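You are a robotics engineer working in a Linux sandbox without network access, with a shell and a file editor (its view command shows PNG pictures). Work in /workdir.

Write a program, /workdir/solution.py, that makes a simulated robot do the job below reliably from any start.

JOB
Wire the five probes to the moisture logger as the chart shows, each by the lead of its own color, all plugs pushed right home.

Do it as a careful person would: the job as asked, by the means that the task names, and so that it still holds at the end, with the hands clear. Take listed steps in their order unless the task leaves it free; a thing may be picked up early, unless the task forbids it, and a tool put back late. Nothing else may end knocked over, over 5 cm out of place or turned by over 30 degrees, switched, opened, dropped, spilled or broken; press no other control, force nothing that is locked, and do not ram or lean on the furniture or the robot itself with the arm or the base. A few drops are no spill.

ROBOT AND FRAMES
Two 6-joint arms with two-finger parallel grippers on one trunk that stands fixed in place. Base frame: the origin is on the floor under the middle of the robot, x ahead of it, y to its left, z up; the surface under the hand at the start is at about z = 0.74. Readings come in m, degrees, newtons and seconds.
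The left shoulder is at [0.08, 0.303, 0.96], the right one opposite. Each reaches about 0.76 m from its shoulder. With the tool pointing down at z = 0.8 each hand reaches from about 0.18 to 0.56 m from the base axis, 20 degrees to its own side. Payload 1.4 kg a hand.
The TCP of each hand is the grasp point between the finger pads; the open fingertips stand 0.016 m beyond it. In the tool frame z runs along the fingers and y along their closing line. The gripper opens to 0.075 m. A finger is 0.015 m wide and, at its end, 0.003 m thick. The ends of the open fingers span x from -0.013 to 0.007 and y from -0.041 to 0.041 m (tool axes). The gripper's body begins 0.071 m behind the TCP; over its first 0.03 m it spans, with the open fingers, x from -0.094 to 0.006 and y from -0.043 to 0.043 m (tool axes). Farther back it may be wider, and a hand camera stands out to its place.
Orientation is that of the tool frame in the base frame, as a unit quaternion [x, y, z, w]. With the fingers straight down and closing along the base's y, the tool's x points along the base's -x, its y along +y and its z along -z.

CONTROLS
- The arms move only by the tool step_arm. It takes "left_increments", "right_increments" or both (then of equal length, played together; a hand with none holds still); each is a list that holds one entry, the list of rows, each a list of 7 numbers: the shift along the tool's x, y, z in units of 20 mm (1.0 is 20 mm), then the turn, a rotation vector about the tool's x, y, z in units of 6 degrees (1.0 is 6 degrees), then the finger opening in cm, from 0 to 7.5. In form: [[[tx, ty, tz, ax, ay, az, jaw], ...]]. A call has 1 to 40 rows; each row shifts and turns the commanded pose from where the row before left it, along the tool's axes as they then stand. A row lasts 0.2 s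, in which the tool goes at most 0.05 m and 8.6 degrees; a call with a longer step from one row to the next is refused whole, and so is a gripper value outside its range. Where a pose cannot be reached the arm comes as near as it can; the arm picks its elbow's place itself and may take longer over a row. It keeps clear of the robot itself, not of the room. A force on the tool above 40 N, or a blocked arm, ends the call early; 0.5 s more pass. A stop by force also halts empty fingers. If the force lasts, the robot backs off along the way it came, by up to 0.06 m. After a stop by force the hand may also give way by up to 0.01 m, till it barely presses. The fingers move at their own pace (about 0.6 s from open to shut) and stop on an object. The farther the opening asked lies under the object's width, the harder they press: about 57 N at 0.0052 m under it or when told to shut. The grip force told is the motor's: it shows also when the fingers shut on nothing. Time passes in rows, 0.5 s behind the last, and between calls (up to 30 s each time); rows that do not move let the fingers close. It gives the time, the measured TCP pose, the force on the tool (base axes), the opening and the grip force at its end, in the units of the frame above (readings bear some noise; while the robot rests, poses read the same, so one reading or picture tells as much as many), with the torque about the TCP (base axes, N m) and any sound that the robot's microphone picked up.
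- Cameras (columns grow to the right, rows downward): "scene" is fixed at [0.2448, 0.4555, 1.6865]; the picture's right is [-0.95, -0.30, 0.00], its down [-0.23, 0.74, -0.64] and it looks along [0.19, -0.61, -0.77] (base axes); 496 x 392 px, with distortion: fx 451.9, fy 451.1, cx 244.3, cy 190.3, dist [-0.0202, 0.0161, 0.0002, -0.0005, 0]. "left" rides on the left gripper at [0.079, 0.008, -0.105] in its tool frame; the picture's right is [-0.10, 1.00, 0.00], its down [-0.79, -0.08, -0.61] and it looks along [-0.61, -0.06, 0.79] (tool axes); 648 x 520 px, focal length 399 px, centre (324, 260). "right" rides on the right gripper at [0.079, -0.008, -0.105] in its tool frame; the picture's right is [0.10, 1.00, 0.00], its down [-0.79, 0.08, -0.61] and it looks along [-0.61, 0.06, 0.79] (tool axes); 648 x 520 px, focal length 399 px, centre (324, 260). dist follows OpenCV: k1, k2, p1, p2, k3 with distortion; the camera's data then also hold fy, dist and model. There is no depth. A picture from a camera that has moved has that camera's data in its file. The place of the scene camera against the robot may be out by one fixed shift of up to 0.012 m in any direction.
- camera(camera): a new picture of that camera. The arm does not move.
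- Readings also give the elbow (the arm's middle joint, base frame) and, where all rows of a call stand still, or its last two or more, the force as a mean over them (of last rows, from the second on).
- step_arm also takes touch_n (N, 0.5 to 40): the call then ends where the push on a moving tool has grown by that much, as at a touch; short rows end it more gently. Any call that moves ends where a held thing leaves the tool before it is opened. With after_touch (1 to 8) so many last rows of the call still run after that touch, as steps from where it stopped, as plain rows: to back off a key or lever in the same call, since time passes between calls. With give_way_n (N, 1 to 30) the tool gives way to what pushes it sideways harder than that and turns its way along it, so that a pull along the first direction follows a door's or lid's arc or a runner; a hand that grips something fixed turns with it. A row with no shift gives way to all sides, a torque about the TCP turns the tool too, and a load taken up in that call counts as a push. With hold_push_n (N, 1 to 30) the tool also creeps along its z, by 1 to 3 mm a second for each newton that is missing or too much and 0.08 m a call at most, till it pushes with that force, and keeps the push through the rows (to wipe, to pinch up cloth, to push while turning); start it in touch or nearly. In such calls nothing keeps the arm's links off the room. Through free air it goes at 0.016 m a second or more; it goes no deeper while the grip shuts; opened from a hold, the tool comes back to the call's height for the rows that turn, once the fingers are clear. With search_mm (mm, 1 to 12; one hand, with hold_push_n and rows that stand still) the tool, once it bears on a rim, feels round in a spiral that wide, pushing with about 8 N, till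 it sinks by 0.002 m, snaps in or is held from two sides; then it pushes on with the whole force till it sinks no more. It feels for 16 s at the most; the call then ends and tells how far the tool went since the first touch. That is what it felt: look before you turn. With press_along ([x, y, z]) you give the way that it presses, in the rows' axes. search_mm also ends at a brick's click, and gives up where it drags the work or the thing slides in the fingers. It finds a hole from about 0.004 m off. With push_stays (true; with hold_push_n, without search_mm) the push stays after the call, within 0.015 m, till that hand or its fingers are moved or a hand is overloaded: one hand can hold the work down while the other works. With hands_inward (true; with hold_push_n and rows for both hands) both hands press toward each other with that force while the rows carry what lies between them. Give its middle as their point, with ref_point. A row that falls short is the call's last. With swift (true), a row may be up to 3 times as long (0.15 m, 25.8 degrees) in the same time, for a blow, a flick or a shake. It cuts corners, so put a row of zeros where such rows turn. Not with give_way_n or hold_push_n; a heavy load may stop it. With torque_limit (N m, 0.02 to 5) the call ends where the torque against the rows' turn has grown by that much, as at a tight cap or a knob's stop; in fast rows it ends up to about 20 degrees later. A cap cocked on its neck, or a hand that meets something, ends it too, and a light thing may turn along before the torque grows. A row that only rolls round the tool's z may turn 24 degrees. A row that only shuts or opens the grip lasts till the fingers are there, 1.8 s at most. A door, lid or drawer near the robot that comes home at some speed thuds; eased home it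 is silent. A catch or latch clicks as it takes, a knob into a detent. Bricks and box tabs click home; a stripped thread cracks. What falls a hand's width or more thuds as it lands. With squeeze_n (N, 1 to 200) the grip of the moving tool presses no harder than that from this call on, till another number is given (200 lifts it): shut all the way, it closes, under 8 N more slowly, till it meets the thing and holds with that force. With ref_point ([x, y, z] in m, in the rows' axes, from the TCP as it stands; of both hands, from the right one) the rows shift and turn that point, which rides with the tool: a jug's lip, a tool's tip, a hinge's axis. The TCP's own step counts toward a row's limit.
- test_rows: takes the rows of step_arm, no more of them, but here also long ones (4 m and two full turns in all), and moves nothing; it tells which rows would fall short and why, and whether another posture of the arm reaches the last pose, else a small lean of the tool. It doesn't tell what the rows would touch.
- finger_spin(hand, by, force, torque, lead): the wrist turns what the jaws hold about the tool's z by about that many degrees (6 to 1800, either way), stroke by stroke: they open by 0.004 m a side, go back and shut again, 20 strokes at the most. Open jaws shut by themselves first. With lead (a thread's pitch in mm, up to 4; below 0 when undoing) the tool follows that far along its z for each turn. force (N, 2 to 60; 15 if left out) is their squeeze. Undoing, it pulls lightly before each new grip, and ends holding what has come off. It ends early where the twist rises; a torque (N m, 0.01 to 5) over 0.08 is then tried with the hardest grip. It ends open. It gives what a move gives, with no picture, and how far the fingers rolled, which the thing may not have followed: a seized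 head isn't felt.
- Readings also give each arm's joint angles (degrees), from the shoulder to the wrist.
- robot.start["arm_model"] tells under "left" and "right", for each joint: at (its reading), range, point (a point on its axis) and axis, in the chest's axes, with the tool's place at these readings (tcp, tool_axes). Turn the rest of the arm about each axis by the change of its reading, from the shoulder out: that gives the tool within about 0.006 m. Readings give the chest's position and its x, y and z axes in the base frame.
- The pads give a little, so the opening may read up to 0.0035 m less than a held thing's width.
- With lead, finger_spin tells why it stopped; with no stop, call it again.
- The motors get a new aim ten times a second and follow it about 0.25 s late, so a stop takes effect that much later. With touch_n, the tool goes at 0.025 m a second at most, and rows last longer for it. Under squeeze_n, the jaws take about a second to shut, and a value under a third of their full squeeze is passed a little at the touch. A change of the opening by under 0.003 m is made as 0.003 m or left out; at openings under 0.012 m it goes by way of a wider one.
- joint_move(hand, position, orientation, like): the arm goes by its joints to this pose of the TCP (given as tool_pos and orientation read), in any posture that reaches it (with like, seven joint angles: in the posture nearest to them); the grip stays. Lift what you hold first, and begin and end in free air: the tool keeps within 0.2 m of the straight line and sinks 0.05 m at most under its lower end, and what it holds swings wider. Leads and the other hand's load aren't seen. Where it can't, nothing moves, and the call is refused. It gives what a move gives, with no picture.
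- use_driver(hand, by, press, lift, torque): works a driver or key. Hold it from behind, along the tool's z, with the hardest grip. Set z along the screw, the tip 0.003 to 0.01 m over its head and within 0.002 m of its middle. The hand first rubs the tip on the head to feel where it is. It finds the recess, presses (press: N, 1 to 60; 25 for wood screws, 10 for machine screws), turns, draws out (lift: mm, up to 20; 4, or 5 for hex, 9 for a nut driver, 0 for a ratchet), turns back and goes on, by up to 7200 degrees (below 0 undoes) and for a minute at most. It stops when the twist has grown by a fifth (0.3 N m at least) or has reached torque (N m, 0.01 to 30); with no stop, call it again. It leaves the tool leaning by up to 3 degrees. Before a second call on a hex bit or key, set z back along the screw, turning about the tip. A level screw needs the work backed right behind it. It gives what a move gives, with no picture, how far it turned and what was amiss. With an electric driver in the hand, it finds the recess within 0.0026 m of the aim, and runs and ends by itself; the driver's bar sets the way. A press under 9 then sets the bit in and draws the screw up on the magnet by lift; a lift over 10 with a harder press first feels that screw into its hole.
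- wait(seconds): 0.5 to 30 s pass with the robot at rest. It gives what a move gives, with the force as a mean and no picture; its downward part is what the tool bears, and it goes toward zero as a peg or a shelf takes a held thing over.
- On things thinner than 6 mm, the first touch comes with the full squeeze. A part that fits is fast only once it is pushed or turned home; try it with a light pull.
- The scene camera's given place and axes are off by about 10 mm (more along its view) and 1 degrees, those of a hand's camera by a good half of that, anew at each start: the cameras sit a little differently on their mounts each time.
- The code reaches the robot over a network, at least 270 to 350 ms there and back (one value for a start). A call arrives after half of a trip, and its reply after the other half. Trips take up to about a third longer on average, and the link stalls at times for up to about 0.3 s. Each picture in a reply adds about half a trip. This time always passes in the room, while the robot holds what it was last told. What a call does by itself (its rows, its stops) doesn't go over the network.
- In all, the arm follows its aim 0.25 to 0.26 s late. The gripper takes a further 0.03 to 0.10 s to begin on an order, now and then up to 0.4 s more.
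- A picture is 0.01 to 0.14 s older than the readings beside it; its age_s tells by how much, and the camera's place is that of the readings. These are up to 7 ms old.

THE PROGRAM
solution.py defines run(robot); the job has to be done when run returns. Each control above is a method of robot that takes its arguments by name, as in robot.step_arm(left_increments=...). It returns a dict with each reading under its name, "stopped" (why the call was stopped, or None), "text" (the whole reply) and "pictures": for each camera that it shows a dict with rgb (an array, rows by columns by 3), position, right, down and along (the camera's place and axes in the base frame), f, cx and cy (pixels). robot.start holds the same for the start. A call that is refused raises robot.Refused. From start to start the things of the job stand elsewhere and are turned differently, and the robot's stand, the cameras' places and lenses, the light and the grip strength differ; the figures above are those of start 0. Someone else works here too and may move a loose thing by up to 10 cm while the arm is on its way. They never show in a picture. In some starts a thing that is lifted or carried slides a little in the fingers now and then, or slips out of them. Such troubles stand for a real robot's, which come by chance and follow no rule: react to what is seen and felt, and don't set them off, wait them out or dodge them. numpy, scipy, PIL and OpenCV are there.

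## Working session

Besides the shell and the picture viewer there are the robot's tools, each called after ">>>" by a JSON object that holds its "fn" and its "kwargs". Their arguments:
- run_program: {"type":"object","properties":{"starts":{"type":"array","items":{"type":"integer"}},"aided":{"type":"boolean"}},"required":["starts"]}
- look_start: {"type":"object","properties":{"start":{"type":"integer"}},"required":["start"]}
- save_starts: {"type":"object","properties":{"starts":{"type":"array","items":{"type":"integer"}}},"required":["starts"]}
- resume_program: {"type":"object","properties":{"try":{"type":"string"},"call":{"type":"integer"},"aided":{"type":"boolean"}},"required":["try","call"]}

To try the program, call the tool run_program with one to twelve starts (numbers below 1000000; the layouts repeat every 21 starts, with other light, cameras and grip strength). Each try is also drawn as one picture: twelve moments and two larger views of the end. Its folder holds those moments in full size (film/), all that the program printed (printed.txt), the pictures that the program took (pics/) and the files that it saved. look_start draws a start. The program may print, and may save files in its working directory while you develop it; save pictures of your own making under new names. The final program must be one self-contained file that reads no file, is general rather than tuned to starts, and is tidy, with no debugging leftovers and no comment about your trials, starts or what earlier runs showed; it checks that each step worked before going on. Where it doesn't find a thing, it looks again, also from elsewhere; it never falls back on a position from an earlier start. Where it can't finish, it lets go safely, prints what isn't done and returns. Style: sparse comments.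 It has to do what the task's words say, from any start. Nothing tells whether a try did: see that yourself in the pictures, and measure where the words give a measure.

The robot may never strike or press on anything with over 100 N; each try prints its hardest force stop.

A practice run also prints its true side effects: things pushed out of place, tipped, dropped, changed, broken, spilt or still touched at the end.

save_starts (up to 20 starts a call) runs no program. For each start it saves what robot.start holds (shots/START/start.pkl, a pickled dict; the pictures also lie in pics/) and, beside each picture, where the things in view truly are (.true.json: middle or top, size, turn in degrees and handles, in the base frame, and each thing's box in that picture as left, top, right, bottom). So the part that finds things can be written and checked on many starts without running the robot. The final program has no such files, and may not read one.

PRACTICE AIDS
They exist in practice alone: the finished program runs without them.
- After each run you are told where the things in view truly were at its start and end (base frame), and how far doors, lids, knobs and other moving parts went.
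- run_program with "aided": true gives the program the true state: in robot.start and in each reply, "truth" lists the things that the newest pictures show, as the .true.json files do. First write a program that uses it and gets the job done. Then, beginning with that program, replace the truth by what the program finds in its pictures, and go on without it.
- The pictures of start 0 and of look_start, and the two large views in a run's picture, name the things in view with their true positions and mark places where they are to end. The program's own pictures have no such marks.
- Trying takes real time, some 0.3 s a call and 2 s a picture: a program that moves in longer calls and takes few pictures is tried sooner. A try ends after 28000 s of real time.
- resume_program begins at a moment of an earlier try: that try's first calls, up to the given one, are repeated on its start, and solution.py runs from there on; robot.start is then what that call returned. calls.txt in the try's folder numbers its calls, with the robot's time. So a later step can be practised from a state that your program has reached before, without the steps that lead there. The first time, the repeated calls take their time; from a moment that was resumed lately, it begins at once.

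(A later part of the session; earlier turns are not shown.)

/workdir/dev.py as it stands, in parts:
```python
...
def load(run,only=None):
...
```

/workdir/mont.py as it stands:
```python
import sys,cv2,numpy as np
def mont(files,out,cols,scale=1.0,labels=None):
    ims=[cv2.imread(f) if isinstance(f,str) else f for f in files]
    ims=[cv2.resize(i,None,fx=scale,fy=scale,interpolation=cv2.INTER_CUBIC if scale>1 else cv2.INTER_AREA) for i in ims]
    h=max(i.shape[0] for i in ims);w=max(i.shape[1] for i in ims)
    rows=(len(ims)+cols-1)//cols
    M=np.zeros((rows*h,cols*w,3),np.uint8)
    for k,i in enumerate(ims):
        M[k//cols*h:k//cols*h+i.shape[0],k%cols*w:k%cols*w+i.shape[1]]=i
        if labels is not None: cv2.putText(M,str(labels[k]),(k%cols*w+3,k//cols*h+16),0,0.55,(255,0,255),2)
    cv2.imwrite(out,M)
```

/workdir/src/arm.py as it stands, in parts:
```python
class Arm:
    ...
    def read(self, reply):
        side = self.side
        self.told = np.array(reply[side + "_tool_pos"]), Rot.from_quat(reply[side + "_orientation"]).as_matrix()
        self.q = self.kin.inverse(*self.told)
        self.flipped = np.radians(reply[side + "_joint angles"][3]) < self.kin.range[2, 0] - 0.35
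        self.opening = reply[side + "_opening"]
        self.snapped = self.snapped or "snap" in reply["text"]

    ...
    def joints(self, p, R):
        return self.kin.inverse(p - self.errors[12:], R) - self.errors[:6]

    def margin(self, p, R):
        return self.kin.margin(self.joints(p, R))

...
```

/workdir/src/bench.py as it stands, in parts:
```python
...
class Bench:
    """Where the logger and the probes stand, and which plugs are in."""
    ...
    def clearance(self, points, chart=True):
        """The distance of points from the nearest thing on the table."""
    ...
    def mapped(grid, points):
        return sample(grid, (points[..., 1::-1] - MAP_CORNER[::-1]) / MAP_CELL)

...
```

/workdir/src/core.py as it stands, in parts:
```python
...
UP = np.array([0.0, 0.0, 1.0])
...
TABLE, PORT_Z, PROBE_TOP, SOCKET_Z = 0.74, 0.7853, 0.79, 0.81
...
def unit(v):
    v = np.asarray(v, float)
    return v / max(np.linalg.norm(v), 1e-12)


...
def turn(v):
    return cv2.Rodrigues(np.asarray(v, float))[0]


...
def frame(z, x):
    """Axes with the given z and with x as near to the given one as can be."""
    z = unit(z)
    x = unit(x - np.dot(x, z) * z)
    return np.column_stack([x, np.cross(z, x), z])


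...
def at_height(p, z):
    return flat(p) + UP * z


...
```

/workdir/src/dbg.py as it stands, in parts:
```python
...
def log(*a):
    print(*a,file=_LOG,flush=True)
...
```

```bash
cd /workdir && cat nv.py dg.py dev.py; python3 dg.py 034_start47
```

```text
from dev import *
# nv.py run:n ... : the first picture at or after call n
ims=[];labels=[]
for a in sys.argv[1:]:
    if ':' not in a: continue
    run,ns=a.split(':'); run=run.replace('.','_start')
    N=[d['n'] for d in pickle.load(open(f'runs/{run}/state.pkl','rb'))['views']]
    want={min(n for n in N if n>=int(x)) for x in ns.split(',')}
    job,V=load(run,want)
    for v in V: ims.append(bgr(v)[:400,64:584]); labels.append(f'{run[9:]}:{v.n}')
mont(ims,'v/a.png',3,0.85,labels)
import sys,re,glob
def nums(s): return [float(x) for x in re.findall(r'-?\d+\.?\d*(?:e-?\d+)?',s)]
for run in sys.argv[1:]:
  for d in sorted(glob.glob(f'runs/{run}*')) if not run[-1].isdigit() or '_' not in run else [f'runs/{run}']:
    print('==',d); line=''; off=0; pushes=[]
    for l in open(d+'/log.txt'):
        l=l.rstrip(); t=l.strip()
        if l.startswith('#'):
            if 'stopped' in l: line+=f' STOP@{l.split()[0][1:]}'
            elif 'reach' in l: line+=f' REACH@{l.split()[0][1:]}'
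            continue
        if t.startswith('CHECKPOINT'):
            if line: print(line)
            line=t.split()[1]; off=0
        elif t.startswith('located'):
            a=t.split('TRUE')[0]; P=re.findall(r'\[([^\]]*)\]\[([^\]]*)\]',a)
            import math
            line+=' '+t.split()[1][0]+' '+''.join('(%d,%d>%d)'%(*nums(p)[:2],math.degrees(math.atan2(*nums(q)[::-1]))) for p,q in P)+'v'+re.search(r'(\d+) views',t).group(1)
        elif t.startswith('plan'): line+=' '+t.split()[2]+':'+t.split()[3]
        elif t.startswith('grasp'): w=t.split(); line+=' G'+w[1][0].upper()+{'0.002':'c','0.003':'n'}.get(w[2],'')+'%s'%str([int(x) for x in nums(t.split('cost')[1])[1:4]]).replace(' ','')
        elif t.startswith(('off ','off2','off3')): line+='%s'%str([int(round(x)) for x in nums(t[4:])[:3]]).replace(' ','')
        elif t.startswith('holds False'): line+=' MISS'
        elif t.startswith('put down'): n=nums(t); line+=' put'+(str([int(x) for x in n[1:3]]).replace(' ','') if len(n)>2 else ' NONE')
        elif t.startswith('hoist'): line+=' HO'
        elif t.startswith('draw'): line+=' DRAW'
        elif t.startswith('drag'): line+=' DRAG'+str([int(x) for x in nums(t)[:6]]).replace(' ','')
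        elif t.startswith('traced'): line+=' tr'+t.split()[-1]
        elif t.startswith('seen') and 'None' in t: line+=' unseen'
        elif t.startswith('wall'): line+=' W'
        elif t.startswith('stage'): line+='|%d'%nums(t)[0]
        elif t.startswith('held'): line+=' %d'%nums(t)[1]+('?' if 0<float(re.search(r'score (\S+)',t).group(1))<6.5 else '')
        elif t.startswith('not held'): line+=' notheld'
        elif t.startswith('hole'): line+=' H'+('-' if 'None' in t else ''); line+=('t'+re.search(r'tilt (\d+)',t).group(1) if 'tilt' in t else '')
        elif t.startswith('offset'): line+='.'
        elif t.startswith('push '): line+='p'
        elif t.split()[0] in('SEATED','FAILED'): line+=' '+t.split()[0]
        elif t.startswith('SOCKET'): line+=' sock'
        elif t.startswith('LOGGER'): line+=' logger'
        elif t.startswith('!'): line+=' '+t
    print(line)
import pickle,glob,time,sys,json,os
from mont import mont
OFFLINE=True
for _f in ('core','dbg','view','arm','see','bench','plan','job'): exec(compile(open(f'/workdir/src/{_f}.py').read(),f'/workdir/src/{_f}.py','exec'))
def bgr(v): return v.rgb[...,::-1].copy()
def dots(im,uv,c=(0,255,255),r=1):
    for p in np.reshape(uv,(-1,2)):
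        if np.all(np.abs(p)<3000): cv2.circle(im,(int(round(p[0]*8)),int(round(p[1]*8))),int(r*8),c,-1,cv2.LINE_AA,3)
class Fake:
    Refused=Exception
def load(run,only=None):
    run=run if run.startswith('runs') else 'runs/'+run
    S=pickle.load(open(run+'/state.pkl','rb')); r=Fake(); r.start=S['start']; job=Job(r)
    for a in job.arms:
        a.errors=np.r_[S['errors'][a.side],0,0,0][:15]; p,R=a.told; pic=r.start['pictures'][a.side]
        a.mount=S['mounts'][a.side] if 'mounts' in S else (R.T@(pic['position']-p),R.T@camera_axes(pic))
    job.bench.__dict__.update(S['bench']); views=[]
    files=sorted(glob.glob(run+'/pics/*.png'),key=lambda f:int(os.path.basename(f).split('_')[0])); files=[f for f in files if '/000_' not in f and 'scene' not in f]
    files=files[-len(S['views']):]
    for d,f in zip(S['views'],files):
        if only is not None and d['n'] not in only: continue
        a=job.arms[d['side']=='right']; a.opening=d['opening']; a.q=d['q']; a.held=d.get('held')
        v=View(dict(d['picture'],rgb=cv2.imread(f)[...,::-1]),a); v.n=d['n']; v.truth=d['truth']; v.file=f; views.append(v)
    return job,views
def load_rec(s):
    f=f'v/rec{s}.pkl'
    r=Fake(); r.start=pickle.load(open(f'shots/{s}/start.pkl','rb')); job=Job(r); views=[]
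    for k,e in enumerate(pickle.load(open(f'runs/012_start{s}/rec.pkl','rb'))):
        a=job.arms[e['side']=='right']; a.opening=e['opening']; v=View(e['pic'],a); v.n=k; v.truth=e['truth']; views.append(v)
    b=job.bench
    if not os.path.exists(f):
        sights=[(v,find_rings(v),find_sockets(v)) for v in views]
        for v,rings,_ in sights:
            P=v.on_plane(rings,PORT_Z); row=row_of_ports(P)
            if row is not None: b.set_ports(P[row])
        tips=[]
        for a in job.arms:
            own=[v for v in views[:12] if v.arm is a]; tips.append((own[0],find_fingertips(own)))
        b.guess_sockets(sights)
        for l in(True,False): b.calibrate(job.arms,tips,sights,l)
        pickle.dump((b.logger,b.sockets,[a.errors for a in job.arms]),open(f,'wb'))
    b.logger,b.sockets,E=pickle.load(open(f,'rb'))
    for a,e in zip(job.arms,E): a.errors=e
    for v in views: v.place()
    return job,views
def mosaic(job,V,z=0.743,cell=0.0015):
    y0=job.bench.logger[1]
    xs=np.arange(0.85,0.22,-cell); ys=np.arange(y0+0.62,y0-0.55,-cell)
    P=np.dstack(np.meshgrid(xs,ys,[z],indexing='ij')); best=np.zeros(P.shape[:2]); im=np.zeros(P.shape,np.uint8)
    for v in V:
        d=v.origin-P; w=d[...,2]/lengths(d)*v.shows(P); m=w>best; best[m]=w[m]; im[m]=sample(bgr(v),v.project(P))[m]
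    return im,lambda p:np.stack([(ys[0]-p[...,1])/cell,(xs[0]-p[...,0])/cell],-1)
BGR=dict(blue=(255,120,0),green=(0,255,0),yellow=(0,255,255),white=(255,255,255),red=(0,0,255))
def draw_bench(job,im,px):
    b=job.bench
    xs=np.arange(0.22,0.85,0.002); ys=np.arange(-1,1,0.002); P=np.dstack(np.meshgrid(xs,ys,[TABLE+0.02],indexing='ij'))
    dots(im,px(P[abs(b.clearance(P))<0.0008]),(255,0,255),0.5); dots(im,px(P[abs(b.mapped(b.ground,P))<0.0015]),(255,255,0),0.5)
def truth_job(s):
    r=Fake(); r.start=pickle.load(open(f'shots/{s}/start.pkl','rb')); job=Job(r); b=job.bench
    T={}
    for c in ('left','right','scene'):
        for t in json.load(open(f'shots/{s}/pics/000_{c}.true.json'))['things']: T[(t['name'],tuple(t['centre']))]=t
    T=list(T.values()); return job,T
== runs/034_start47
55 b (378,-491>107)(424,-475>108)v1 port:0.3 GR[0,0,15][-2,0,-1][0,-4,0] 70 W|10|12|15 24 HO 26 Ht3...ppp SEATED
103 b v1 probe:inf tr0.17 tr0.18 tr0.18 b v9 probe:inf GRc[0,0,-12][3,0,6][3,0,6] DRAW
139 b v1 probe:inf tr0.25 tr0.24 tr0.24 b (523,-130>155)v9 probe:inf GRc[0,0,0][1,0,10][2,1,11] DRAW
174 b v1 probe:inf tr0.24 tr0.24 tr0.24 b (485,-110>176)v9 probe:14.6 GR[-12,0,-8] unseen
196 b v1 probe:inf tr0.17 tr0.24 tr0.24 b v9 probe:inf GRc[0,0,-12][5,-2,4][11,-4,11] DRAW
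234 b v1 probe:inf tr0.22 tr0.23 tr0.23 b v9 probe:inf GRc[0,0,-12][2,-3,3][2,1,4] DRAW
271 b v1 probe:inf tr0.23 tr0.22 tr0.23 b v9 probe:inf GRc[180,0,0][0,6,2][-1,2,2] DRAW
307 b v1 probe:inf tr0.2 tr0.21 tr0.22 b (316,-195>-26)v9 probe:0.3 GR[12,0,15] unseen
329 b v1 probe:inf tr0.18 tr0.2 tr0.2 b v9 probe:inf GRc[0,0,0][2,-2,1][2,-1,3] DRAW
366 b v1 probe:inf tr0.23 tr0.23 tr0.24 b v9 probe:inf GRc[0,0,-12][4,3,6][6,9,7] MISS
399 y (373,119>98)(419,130>102)v1 port:5.2 GR[-12,-6,15][0,0,-3][0,-2,-2] 67 W|10|15|18 19 HO logger 23 H-t5 logger 22 Ht10..pppppppppppppppppppppppppppppppppppppppppp 51 FAILED put[420,-389] HO logger
509 y (410,-429>9)v1 port:2.6 GR[-24,0,22][-4,1,0][-3,2,0] 64 W|10|11 24 HO 25 Ht1...pp SEATED
559 y (439,-495>-73)v1 probe:8.0 GR[12,0,15][-2,1,2][-2,1,3] 67 W|10|11|15 27 26 Ht1...ppp SEATED
607 r (632,-486>89)(679,-485>93)v1 port:20.1 GR[0,-24,0][-2,0,1][-2,-2,3] put[410,-386] HO
627 r (409,-416>112)v1 port:1.5 GR[12,0,15] unseen
631 r (410,-417>112)v1 port:1.5 GR[12,0,15][-3,-1,0][-1,-3,0] 67 W|10|11|14 19 HO 20 Ht1...p SEATED
680 r v1 probe:inf tr0.3 tr0.43 r (381,-612>-91)v6 probe:3.6 GR[24,0,15][-3,2,0][-3,3,0] 68 W|10|12 28 27 Ht1...p SEATED
736 g (686,-97>70)v1 port:inf tr0.26 g (642,-80>68)(688,-95>67)v3 port:inf GRc[180,-15,0][2,-1,2][2,-3,4][2,-3,4] HO
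767 g (434,-666>-66)v1 port:10.6 GR[36,0,22] ! replan inf
771 g (436,-666>-52)v1 port:inf GRn[180,0,-12] unseen
776 g (435,-666>-53)v1 port:inf GRn[180,0,-12][0,2,1][1,0,1] put[410,-386] HO
798 g (410,-414>88)v1 port:-0.1 GR[0,0,15][-2,-2,0][-2,-2,0] 71 W|10|11|14 19 HO 21 H-t1 20 H-t1 20 Ht1............. 20 21 H-t2 21 H-t3 23 Ht2.......p SEATED
978 g (360,52>-65)v1 probe:2.3 GL[36,0,15] unseen
985 g (361,54>114)v1 probe:-1.5 GL[0,0,15][-1,-1,-1][-1,-2,-1] 67 W|10|16|18 21 25 25 Ht4.......p SEATED
1052 w (711,92>62)(754,70>61)v2 port:inf tr0.45 w (710,83>59)(754,60>61)v3 port:inf GLn[180,42,-12][1,-3,1][3,1,3][3,0,4] MISS
1082 w (717,83>61)(757,63>63)v1 port:inf tr0.42 w (715,81>57)(754,62>61)v3 port:inf GLn[180,42,-12][-1,-2,1][0,2,3][0,3,4] STOP@1105 MISS
1108 w (713,85>64)(758,63>64)v1 port:inf tr0.37 w (709,83>63)(749,63>60)v3 port:inf DRAG[715,91,742]
1126 w (657,148>87)(762,70>64)v1 port:inf GL[180,24,24][-2,-3,0][-3,0,2] put[412,-45] HO
1148 w (417,-15>-107)v1 port:5.6 GR[12,0,0][2,-1,0][2,3,1] 86? W|10|16|20 21 HO logger 23 Ht2...p SEATED
1200 w (419,-564>-77)v1 probe:7.7 GR[24,0,0][0,1,2][0,3,2] 84? W|10|11|14 24 24 Ht2..pp SEATED
1255 b v1 probe:inf tr0.2 tr0.2 tr0.2 b v9 probe:inf GRc[0,0,-24][5,-1,10][5,-2,10] DRAW
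1294 b v1 probe:inf
```

View /workdir/runs/034_start47/film.png

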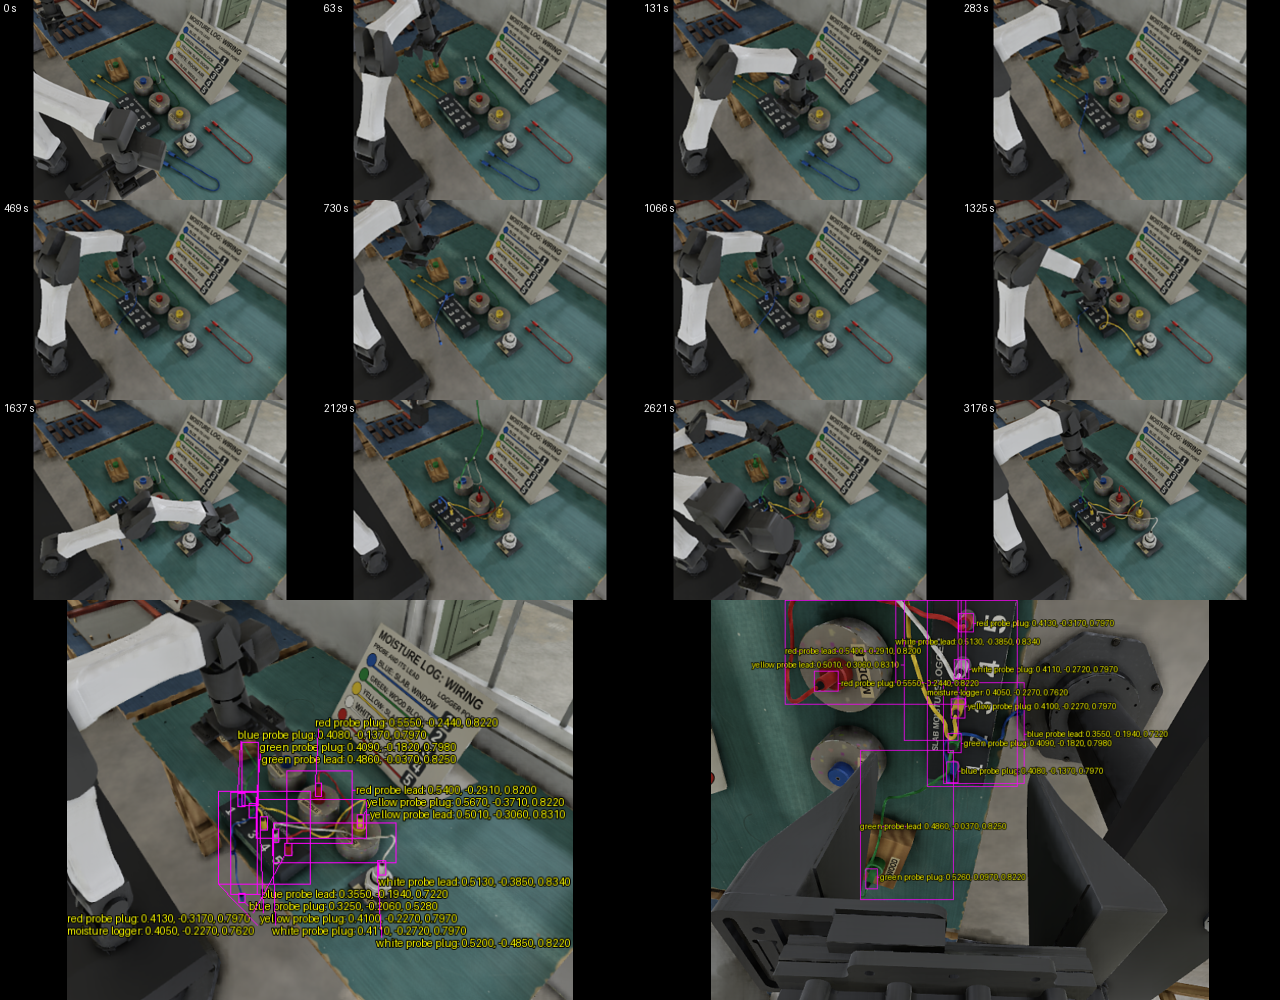

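```bash
cd /workdir && python3 nv.py 034.47:58,81,87,105,107,109; grep -n "hoist" runs/0{2[6-9],3[0-4]}*/log.txt | cut -c1-150 | head -80
```

```text
runs/026_start0/log.txt:138:hoist [379.    0.6 740. ] [379.  150.6 740. ] 13.3 [62.3 84.5]
runs/026_start0/log.txt:339:hoist [377.3  91.4 740. ] [377.3 241.4 740. ] 12.4 [-68.9  69.1]
runs/026_start0/log.txt:575:hoist [386.6 -89.2 740. ] [651.8 173.  740. ] 16.8 [-52.6 107.7]
runs/026_start0/log.txt:676:hoist [ 379.9 -584.8  740. ] [ 379.9 -734.8  740. ] 15.1 [ 64.1 -87.4]
runs/026_start0/log.txt:939:hoist [383.3  30.2 740. ] [383.3 180.2 740. ] 12.5 [38.1 79.4]
runs/026_start0/log.txt:1276:hoist [ 372.4 -444.9  740. ] [ 633.8 -710.8  740. ] 13.0 [102.8 107.7]
runs/026_start0/log.txt:1344:hoist [ 397.6 -645.2  740. ] [ 408.  -794.9  740. ] 17.9 [-70.3 -72.6]
runs/026_start1/log.txt:126:hoist [ 366.7 -390.9  740. ] [ 356.2 -540.6  740. ] 14.8 [ -80.5 -107.7]
runs/026_start1/log.txt:342:hoist [ 361.3 -392.   740. ] [ 566.8 -720.5  740. ] 12.0 [ 34.2 107.7]
runs/026_start1/log.txt:433:hoist [ 355.1 -462.6  740. ] [ 339.4 -611.8  740. ] 13.8 [ -85.8 -107.7]
runs/026_start1/log.txt:620:hoist [367.1   0.4 740. ] [642.1 252.3 740. ] 17.5 [ 94.3 -50. ]
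runs/026_start1/log.txt:678:hoist [372.4  44.6 740. ] [367.2 194.5 740. ] 16.9 [50.3 78.9]
runs/026_start1/log.txt:917:hoist [ 374.2 -352.4  740. ] [ 639.4 -614.5  740. ] 9.2 [-44.3 -76.2]
runs/026_start1/log.txt:973:hoist [ 362.8 -545.8  740. ] [ 352.4 -695.4  740. ] 17.1 [-84.6 -98.2]
runs/026_start1/log.txt:1132:hoist [ 376.  -365.6  740. ] [ 641.2 -627.7  740. ] 18.5 [-84.9 -74.1]
runs/026_start1/log.txt:1186:hoist [374.9 129.5 740. ] [369.6 279.5 740. ] 15.5 [-85.   65.8]
runs/026_start10/log.txt:134:hoist [ 375.7 -440.2  740. ] [ 370.5 -590.1  740. ] 12.3 [ -69.9 -107.7]
runs/026_start10/log.txt:338:hoist [ 381.9 -441.8  740. ] [ 612.  -753.6  740. ] 13.0 [ 21.4 107.7]
runs/026_start10/log.txt:412:hoist [ 380.3 -520.4  740. ] [ 375.1 -670.3  740. ] 13.4 [ -72.5 -100.5]
runs/026_start10/log.txt:572:hoist [393.8 -60.4 740. ] [648.7 211.8 740. ] 17.4 [107.3 -41.9]
runs/026_start10/log.txt:644:hoist [ 377.1 -555.4  740. ] [ 366.6 -705.1  740. ] 14.9 [ 61.5 -96.4]
runs/026_start10/log.txt:895:hoist [378.9 -61.3 740. ] [684.7 152.  740. ] 19.1 [  43.9 -107.7]
runs/026_start10/log.txt:951:hoist [381.2  74.4 740. ] [376.  224.3 740. ] 16.9 [60.9 74.5]
runs/026_start10/log.txt:1503:hoist [ 385.5 -434.4  740. ] [ 615.6 -746.2  740. ] 12.5 [102.1 107.7]
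runs/026_start10/log.txt:1573:hoist [ 380.4 -627.3  740. ] [ 369.9 -777.   740. ] 17.4 [-68.9 -84.3]
runs/026_start12/log.txt:128:hoist [ 429.7 -386.   740. ] [ 429.7 -536.   740. ] 14.1 [ -80.  -107.7]
runs/026_start12/log.txt:682:hoist [ 418.9 -387.2  740. ] [ 640.3 -705.3  740. ] 12.7 [-107.7  -70.1]
runs/026_start12/log.txt:738:hoist [ 423.  -476.6  740. ] [ 417.8 -626.5  740. ] 7.1 [ -79.9 -106.1]
runs/026_start15/log.txt:127:hoist [382.2 124.2 740. ] [387.4 -25.8 740. ] 12.7 [ -62.9 -104.7]
runs/026_start15/log.txt:390:hoist [371.6 122.5 740. ] [ 604.2 -187.4  740. ] 16.5 [ 18.8 107.7]
runs/026_start15/log.txt:525:hoist [378.7  33.4 740. ] [ 378.7 -116.6  740. ] 5.8 [-65.2 -90.6]
runs/026_start15/log.txt:813:hoist [377.7 110.6 740. ] [382.9 -39.3 740. ] 11.7 [  39.7 -102.6]
runs/026_start15/log.txt:1049:hoist [391.1 190.1 740. ] [ 572.4 -152.4  740. ] 15.4 [-99.3 -68.1]
runs/026_start15/log.txt:1088:hoist [391.1 190.1 740. ] [ 572.4 -152.4  740. ] 15.4 [-107.7  -68.1]
runs/026_start15/log.txt:1162:hoist [381.6  34.4 740. ] [ 381.6 -115.6  740. ] 8.2 [-68.  -90.8]
runs/026_start15/log.txt:1823:hoist [365.1 175.1 740. ] [ 613.6 -122.2  740. ] 12.0 [-57.8 -56.5]
runs/026_start15/log.txt:1949:hoist [378.9  -2.1 740. ] [ 373.7 -152.1  740. ] 9.4 [-71.1 -86.4]
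runs/026_start3/log.txt:127:hoist [ 374.7 -400.7  740. ] [ 369.5 -550.6  740. ] 11.9 [ -77.1 -107.7]
runs/026_start3/log.txt:325:hoist [392.7 -41.4 740. ] [655.6 223.  740. ] 12.9 [104.5 -45.3]
runs/026_start3/log.txt:390:hoist [ 387.6 -401.7  740. ] [ 608.2 -720.3  740. ] 10.6 [ 57.5 -66.4]
runs/026_start3/log.txt:447:hoist [ 375.5 -478.4  740. ] [ 370.2 -628.3  740. ] 12.2 [ -79.1 -107.7]
runs/026_start3/log.txt:684:hoist [374.2 106.6 740. ] [369.  256.5 740. ] 14.6 [-23.9  69.1]
runs/026_start3/log.txt:941:hoist [ 385.5 -380.4  740. ] [ 606.1 -699.   740. ] 6.6 [-100.9  -69.6]
runs/026_start3/log.txt:997:hoist [ 374.5 -558.7  740. ] [ 369.3 -708.6  740. ] 13.9 [-89.1 -94. ]
runs/026_start3/log.txt:1164:hoist [370.3 -14.  740. ] [671.4 206.  740. ] 18.2 [-59.7 107.7]
runs/026_start3/log.txt:1239:hoist [ 380.4 -513.7  740. ] [ 375.2 -663.6  740. ] 15.4 [  48.5 -101.7]
runs/029_start1/log.txt:509:hoist [ 361.3 -392.   740. ] [ 566.8 -720.5  740. ] 12.0 [ 34.1 107.7]
runs/032_start1/log.txt:121:hoist [ 361.3 -392.   740. ] [ 566.8 -720.5  740. ] 12.0 [ 44.2 107.7]
runs/032_start1/log.txt:186:hoist [374.3  57.5 740. ] [369.1 207.4 740. ] 14.5 [-81.3  76.9]
runs/032_start1/log.txt:351:hoist [367.3 -17.8 740. ] [642.3 234.1 740. ] 17.6 [ 94.3 -48.1]
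runs/032_start1/log.txt:403:hoist [372.6  26.3 740. ] [367.3 176.2 740. ] 17.1 [50.6 82.1]
runs/033_start1/log.txt:121:hoist [ 361.3 -392.   740. ] [ 566.8 -720.5  740. ] 12.0 [ 34.3 107.7]
runs/033_start1/log.txt:187:hoist [374.3  57.5 740. ] [369.1 207.4 740. ] 14.5 [-81.6  76.9]
runs/033_start1/log.txt:345:hoist [368.  -19.9 740. ] [643.  231.9 740. ] 16.7 [ 94.3 -48. ]
runs/033_start1/log.txt:398:hoist [ 354.4 -514.2  740. ] [ 338.8 -663.3  740. ] 16.1 [  51.4 -105.6]
runs/034_start44/log.txt:119:hoist [ 376.8 -454.6  740. ] [ 371.5 -604.5  740. ] 11.2 [ -67.4 -107.7]
runs/034_start44/log.txt:317:hoist [ 362.4 -455.1  740. ] [ 627.9 -717.   740. ] 12.8 [ 11.9 107.7]
runs/034_start44/log.txt:364:hoist [ 375.1 -545.3  740. ] [ 369.9 -695.2  740. ] 7.0 [-67.6 -96.3]
runs/034_start44/log.txt:509:hoist [375.9  39.7 740. ] [370.7 189.6 740. ] 14.0 [60.4 79.9]
runs/034_start44/log.txt:854:hoist [ 362.4 -455.1  740. ] [ 627.9 -717.   740. ] 9.6 [107.7 107.7]
runs/034_start44/log.txt:903:hoist [ 420.5 -633.7  740. ] [ 441.4 -782.2  740. ] 14.7 [-68.5 -70.4]
runs/034_start44/log.txt:1209:hoist [ 377.3 -455.4  740. ] [ 642.9 -717.2  740. ] 18.1 [-18.1  29.7]
runs/034_start44/log.txt:1260:hoist [ 393.2 -590.7  740. ] [ 398.4 -740.6  740. ] 13.1 [-67.7 -84.3]
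runs/034_start47/log.txt:122:hoist [ 414.1 -404.9  740. ] [ 403.6 -554.6  740. ] 16.2 [ -78.5 -107.7]
runs/034_start47/log.txt:709:hoist [ 412.  -495.7  740. ] [ 401.6 -645.3  740. ] 14.2 [  57.4 -105.2]
runs/034_start47/log.txt:843:hoist [ 420.9 -389.2  740. ] [ 625.4 -718.4  740. ] 16.8 [-59.4 -73.7]
runs/034_start47/log.txt:897:hoist [ 411.2 -496.6  740. ] [ 416.4 -646.5  740. ] 14.1 [ -71.1 -100.1]
runs/034_start47/log.txt:1042:hoist [ 410.9 -386.6  740. ] [ 648.7 -692.6  740. ] 12.0 [-70.8 -66.9]
runs/034_start47/log.txt:1101:hoist [ 428.1 -586.6  740. ] [ 438.5 -736.2  740. ] 10.6 [-71.8 -83.2]
runs/034_start47/log.txt:1270:hoist [ 425.9 -385.3  740. ] [ 663.7 -691.3  740. ] 36.5 [-107.7   22.5]
runs/034_start47/log.txt:1325:hoist [ 410.9 -386.6  740. ] [ 648.7 -692.6  740. ] 22.7 [ -9.3 107.7]
runs/034_start47/log.txt:1374:hoist [398.   88.5 740. ] [398.  238.5 740. ] 14.7 [-71.8  70.7]
runs/034_start47/log.txt:1903:hoist [412.8 -45.2 740. ] [664.  249.9 740. ] 19.0 [ 94.  -55.9]
runs/034_start47/log.txt:1952:hoist [ 414.9 -541.8  740. ] [ 420.2 -691.8  740. ] 12.4 [ 60.5 -92.6]
runs/034_start54/log.txt:118:hoist [ 430.6 -386.8  740. ] [ 430.6 -536.8  740. ] 14.0 [ -77.8 -107.7]
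runs/034_start54/log.txt:275:hoist [455. -47. 740.] [586.5 317.5 740. ] 21.1 [-41.9 107.7]
runs/034_start54/log.txt:328:hoist [ 423.2 -477.4  740. ] [ 417.9 -627.3  740. ] 6.1 [  57.2 -106. ]
runs/034_start54/log.txt:459:hoist [439.5 -27.4 740. ] [703.8 235.7 740. ] 18.4 [ 63.8 -50.7]
runs/034_start54/log.txt:510:hoist [ 424.2 -522.8  740. ] [ 419.  -672.7  740. ] 8.2 [ 57.4 -99.2]
runs/034_start54/log.txt:663:hoist [ 387.2 -368.6  740. ] [ 709.2 -556.7  740. ] 22.1 [-106.4  -56.7]
```

View /workdir/v/a.png

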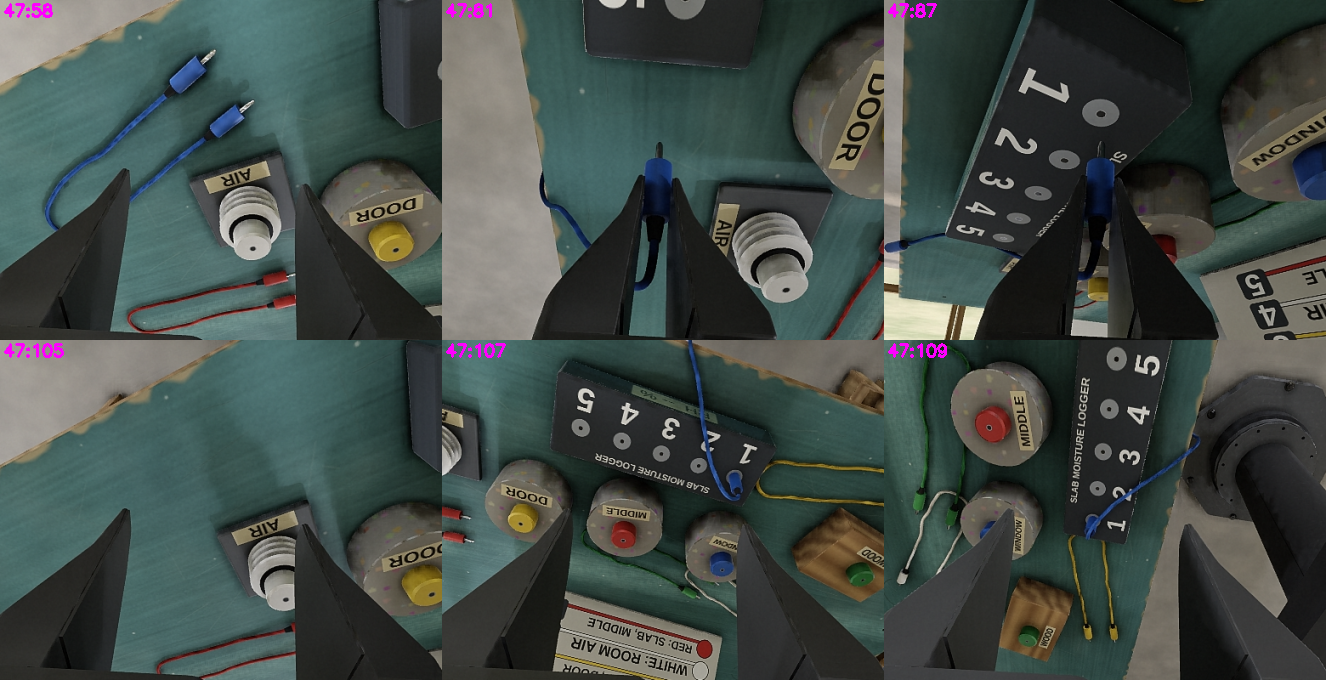

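View /workdir/runs/034_start47/film/03_283s.png

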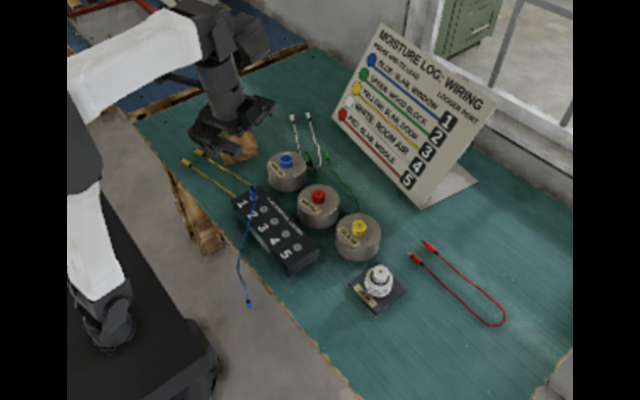

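```bash
cd /workdir && cat > t52.py <<'EOF'
import re,glob,pickle,numpy as np,sys
from dev import *
def nums(s): return [float(x) for x in re.findall(r'-?\d+\.?\d*(?:e-?\d+)?',s)]
rows=[]
for d in sorted(glob.glob('runs/02[3-9]*')+glob.glob('runs/03*')):
    try: L=open(d+'/log.txt').read().split('\n'); S=pickle.load(open(d+'/state.pkl','rb'))
    except Exception as e: continue
    b=Bench(); b.__dict__.update(S['bench'])
    h=None; seated=False
    for l in L:
        t=l.strip()
        if t.startswith('hoist'): h=nums(t); seated=False
        if t.startswith('SEATED') and 'port' in t: seated=t.split()[1]
        if t.startswith('located') and seated and h and 'TRUE' in t:
            T=re.findall(r'\[([^\]]*)\](\d+)',t.split('TRUE')[1])
            T=[np.array(nums(a)) for a,_ in T]; T=[p for p in T if abs(p[2]-797)>3]
            if not T: continue
            a,e=np.array(h[:3]),np.array(h[3:6]); out=unit(e-a); side=np.cross(UP,out); side*=np.sign(side[0])
            p=T[0]; hole=a-270*out
            print(d[5:],seated.ljust(6),'out',np.round(out[:2],2),'along %4d side %4d z %d'%((p-hole)@out,(p-hole)@side,p[2]),'rolls',h[-2:],'bed rim %d'%(1000*b.mapped(b.ground,(a+e)/2000)),'rim %d'%(1000*b.mapped(b.ground,p/1000)),'clear %d'%(1000*b.clearance(at_height(p/1000,TABLE))))
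            seated=False
EOF
python3 t52.py
```

```text
026_start0 yellow out [0. 1.] along  306 side  -18 z 750 rolls [62.3, 84.5] bed rim 95 rim 77 clear 97
026_start0 blue   out [0. 1.] along  284 side   -6 z 747 rolls [-68.9, 69.1] bed rim 89 rim 87 clear 96
026_start0 white  out [ 0. -1.] along  294 side   14 z 750 rolls [64.1, -87.4] bed rim 95 rim 110 clear 42
026_start0 green  out [0. 1.] along  317 side  -17 z 747 rolls [38.1, 79.4] bed rim 99 rim 82 clear 97
026_start0 red    out [ 0.1 -1. ] along  267 side    1 z 747 rolls [-70.3, -72.6] bed rim 94 rim 115 clear 55
026_start1 blue   out [-0.1 -1. ] along  319 side   23 z 750 rolls [-80.5, -107.7] bed rim 81 rim 106 clear 41
026_start1 yellow out [-0.1 -1. ] along  304 side    0 z 747 rolls [-85.8, -107.7] bed rim 63 rim 67 clear 54
026_start1 white  out [-0.  1.] along  271 side    6 z 747 rolls [50.3, 78.9] bed rim 89 rim 98 clear 85
026_start1 red    out [-0.1 -1. ] along  273 side    0 z 747 rolls [-84.6, -98.2] bed rim 74 rim 80 clear 53
026_start1 green  out [-0.  1.] along  215 side  -85 z 747 rolls [-85.0, 65.8] bed rim 88 rim 11 clear 145
026_start10 blue   out [-0. -1.] along  325 side    7 z 750 rolls [-69.9, -107.7] bed rim 77 rim 86 clear 83
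026_start10 yellow out [-0. -1.] along  287 side   -3 z 748 rolls [-72.5, -100.5] bed rim 75 rim 77 clear 65
026_start10 white  out [-0.1 -1. ] along  307 side   -2 z 747 rolls [61.5, -96.4] bed rim 69 rim 69 clear 59
026_start10 green  out [-0.  1.] along  277 side    4 z 747 rolls [60.9, 74.5] bed rim 82 rim 93 clear 70
026_start10 red    out [-0.1 -1. ] along  304 side    7 z 747 rolls [-68.9, -84.3] bed rim 71 rim 84 clear 72
026_start12 blue   out [ 0. -1.] along  289 side   85 z 746 rolls [-80.0, -107.7] bed rim 99 rim 183 clear 31
026_start12 yellow out [-0. -1.] along  309 side   14 z 747 rolls [-79.9, -106.1] bed rim 88 rim 104 clear 64
026_start15 blue   out [ 0. -1.] along  330 side   12 z 750 rolls [-62.9, -104.7] bed rim 97 rim 112 clear 79
026_start15 yellow out [ 0. -1.] along  267 side   -6 z 748 rolls [-65.2, -90.6] bed rim 91 rim 82 clear 93
026_start15 green  out [ 0. -1.] along  275 side   16 z 750 rolls [39.7, -102.6] bed rim 90 rim 107 clear 62
026_start15 white  out [ 0. -1.] along  272 side   49 z 747 rolls [-68.0, -90.8] bed rim 94 rim 140 clear 36
026_start15 red    out [-0. -1.] along  230 side    6 z 747 rolls [-71.1, -86.4] bed rim 85 rim 97 clear 79
026_start3 blue   out [-0. -1.] along  331 side    0 z 750 rolls [-77.1, -107.7] bed rim 76 rim 79 clear 87
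026_start3 yellow out [-0. -1.] along  315 side   33 z 746 rolls [-79.1, -107.7] bed rim 74 rim 107 clear 30
026_start3 green  out [-0.  1.] along  290 side  -38 z 747 rolls [-23.9, 69.1] bed rim 83 rim 46 clear 117
026_start3 red    out [-0. -1.] along  350 side   22 z 747 rolls [-89.1, -94.0] bed rim 71 rim 94 clear 84
026_start3 white  out [-0. -1.] along  322 side  -10 z 747 rolls [48.5, -101.7] bed rim 73 rim 67 clear 70
032_start1 yellow out [-0.  1.] along  315 side  -17 z 747 rolls [-81.3, 76.9] bed rim 91 rim 74 clear 95
032_start1 white  out [-0.  1.] along  289 side   -8 z 747 rolls [50.6, 82.1] bed rim 90 rim 83 clear 99
033_start1 yellow out [-0.  1.] along  275 side  -22 z 750 rolls [-81.6, 76.9] bed rim 91 rim 71 clear 107
034_start44 blue   out [-0. -1.] along  314 side   15 z 750 rolls [-67.4, -107.7] bed rim 98 rim 110 clear 68
034_start44 yellow out [-0. -1.] along  290 side   -9 z 748 rolls [-67.6, -96.3] bed rim 93 rim 85 clear 85
034_start44 green  out [-0.  1.] along  321 side   -9 z 747 rolls [60.4, 79.9] bed rim 86 rim 80 clear 89
034_start44 red    out [ 0.1 -1. ] along  219 side   35 z 747 rolls [-68.5, -70.4] bed rim 122 rim 169 clear 8
034_start44 white  out [ 0. -1.] along  267 side    2 z 747 rolls [-67.7, -84.3] bed rim 116 rim 117 clear 61
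034_start47 blue   out [-0.1 -1. ] along   84 side  -91 z 488 rolls [-78.5, -107.7] bed rim 75 rim 4 clear 19
034_start47 yellow out [ 0. -1.] along  269 side   28 z 747 rolls [-71.1, -100.1] bed rim 77 rim 103 clear 23
034_start47 red    out [ 0.1 -1. ] along  292 side  -48 z 747 rolls [-71.8, -83.2] bed rim 96 rim 43 clear 133
034_start47 green  out [0. 1.] along  232 side  -33 z 747 rolls [-71.8, 70.7] bed rim 70 rim 36 clear 89
034_start47 white  out [ 0. -1.] along  295 side    0 z 747 rolls [60.5, -92.6] bed rim 78 rim 79 clear 76
034_start54 blue   out [ 0. -1.] along  323 side   26 z 750 rolls [-77.8, -107.7] bed rim 102 rim 128 clear 59
034_start54 yellow out [-0. -1.] along  285 side   28 z 750 rolls [57.2, -106.0] bed rim 90 rim 119 clear 48
034_start54 white  out [-0. -1.] along  294 side   20 z 750 rolls [57.4, -99.2] bed rim 90 rim 113 clear 66
034_start54 red    out [-0. -1.] along  322 side   19 z 747 rolls [-78.1, -92.3] bed rim 90 rim 90 clear 112
034_start54 green  out [-0.  1.] along  306 side   -6 z 747 rolls [57.4, 71.6] bed rim 90 rim 86 clear 64
```

```bash
cd /workdir && cat > t53.py <<'EOF'
from dev import *
job,V=load('034_start47',{107})
b=job.bench
for a in job.arms:
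    print(a.side,np.degrees(a.kin.range).round().tolist(),a.kin.point[:4].round(3).tolist(),a.kin.wrist.round(3),abs(a.kin.links).round(3))
a=job.arms[1]
for x,y in ((0.33,-0.21),(0.28,-0.3),(0.28,-0.1),(0.33,-0.4),(0.3,0.0)):
  print(x,y)
  for z in (0.7,0.65,0.6,0.55,0.5):
    out=[]
    for lean in (30,40,50,55,60,70,80):
        p=np.array([x,y,z]); R=turn([0,-np.radians(lean),0])@frame(-UP,np.array([-1.0,0,0]))
        out.append('%d:%d'%(lean,a.margin(p,R)))
    p=np.array([x,y,z]); R=turn([0,-np.radians(55),0])@frame(-UP,np.array([-1.0,0,0]))
    print('  ',z,out,np.degrees(a.joints(p,R)).round())
EOF
python3 t53.py; python3 nv.py 034.47:113,115,117,121,126,128
```

```text
left [[-148.0, 173.0], [-88.0, 118.0], [34.0, 165.0], [-88.0, 88.0], [13.0, 167.0], [-118.0, 118.0]] [[0.06, 0.3, 0.919], [0.08, 0.304, 0.96], [0.114, 0.312, 1.222], [0.361, 0.364, 1.209]] [-0.  -0.  -0.2] [0.3 0.3 0.1]
right [[-148.0, 173.0], [-88.0, 118.0], [34.0, 165.0], [-88.0, 88.0], [13.0, 167.0], [-118.0, 118.0]] [[0.06, -0.3, 0.919], [0.071, -0.316, 0.96], [0.074, -0.32, 1.224], [0.218, -0.527, 1.209]] [-0.  -0.  -0.2] [0.3 0.3 0.1]
0.33 -0.21
   0.7 ['30:15', '40:8', '50:3', '55:-4', '60:-17', '70:-40', '80:-58'] [ 31.  57. 163. -92. 116.  15.]
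   0.65 ['30:18', '40:13', '50:-1', '55:-12', '60:-22', '70:-40', '80:-55'] [  31.   74.  155. -100.  116.   15.]
   0.6 ['30:24', '40:14', '50:-5', '55:-15', '60:-23', '70:-38', '80:-51'] [  31.   86.  145. -103.  116.   15.]
   0.55 ['30:30', '40:11', '50:-6', '55:-14', '60:-22', '70:-34', '80:-45'] [  31.   97.  134. -103.  116.   15.]
   0.5 ['30:28', '40:10', '50:-4', '55:-12', '60:-18', '70:-29', '80:-39'] [  31.  106.  121. -100.  116.   15.]
0.28 -0.3
   0.7 ['30:0', '40:-7', '50:-33', '55:-50', '60:-63', '70:-79', '80:-88'] [   3.   89.  173. -138.   93.   -2.]
   0.65 ['30:4', '40:-8', '50:-36', '55:-48', '60:-57', '70:-71', '80:-80'] [   3.   98.  162. -136.   93.   -2.]
   0.6 ['30:11', '40:-13', '50:-35', '55:-44', '60:-52', '70:-63', '80:-71'] [   3.  106.  150. -132.   93.   -2.]
   0.55 ['30:8', '40:-13', '50:-31', '55:-39', '60:-46', '70:-56', '80:-63'] [   3.  113.  138. -127.   93.   -2.]
   0.5 ['30:8', '40:-10', '50:-26', '55:-33', '60:-39', '70:-48', '80:-55'] [   3.  120.  125. -122.   93.   -2.]
0.28 -0.1
   0.7 ['30:23', '40:18', '50:14', '55:13', '60:13', '70:9', '80:-15'] [ 62.  46. 151. -53. 137.  43.]
   0.65 ['30:26', '40:22', '50:19', '55:19', '60:19', '70:3', '80:-17'] [ 62.  61. 146. -62. 137.  43.]
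   0.6 ['30:31', '40:28', '50:26', '55:20', '60:14', '70:1', '80:-16'] [ 62.  74. 138. -67. 137.  43.]
   0.55 ['30:39', '40:34', '50:23', '55:18', '60:13', '70:2', '80:-14'] [ 62.  86. 128. -70. 137.  43.]
   0.5 ['30:33', '40:29', '50:23', '55:18', '60:14', '70:4', '80:-9'] [ 62.  97. 117. -69. 137.  43.]
0.33 -0.4
   0.7 ['30:15', '40:7', '50:3', '55:-5', '60:-18', '70:-41', '80:-58'] [-31.  58. 163. -93.  66. -23.]
   0.65 ['30:18', '40:12', '50:-1', '55:-13', '60:-23', '70:-41', '80:-55'] [ -31.   74.  155. -101.   66.  -23.]
   0.6 ['30:24', '40:13', '50:-6', '55:-15', '60:-24', '70:-39', '80:-51'] [ -31.   86.  145. -104.   66.  -23.]
   0.55 ['30:29', '40:10', '50:-7', '55:-15', '60:-22', '70:-35', '80:-46'] [ -31.   97.  134. -103.   66.  -23.]
   0.5 ['30:28', '40:10', '50:-5', '55:-12', '60:-19', '70:-30', '80:-39'] [ -31.  107.  121. -101.   66.  -23.]
0.3 0.0
   0.7 ['30:49', '40:41', '50:31', '55:26', '60:22', '70:12', '80:4'] [ 67.  48. 127. -26. 140.  50.]
   0.65 ['30:51', '40:41', '50:31', '55:26', '60:22', '70:12', '80:4'] [ 67.  60. 123. -33. 140.  50.]
   0.6 ['30:51', '40:41', '50:31', '55:26', '60:22', '70:12', '80:4'] [ 67.  71. 116. -38. 140.  50.]
   0.55 ['30:43', '40:41', '50:31', '55:26', '60:22', '70:12', '80:4'] [ 67.  82. 108. -40. 140.  50.]
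   0.5 ['30:32', '40:31', '50:27', '55:25', '60:22', '70:12', '80:4'] [ 67.  93.  98. -41. 140.  50.]
```

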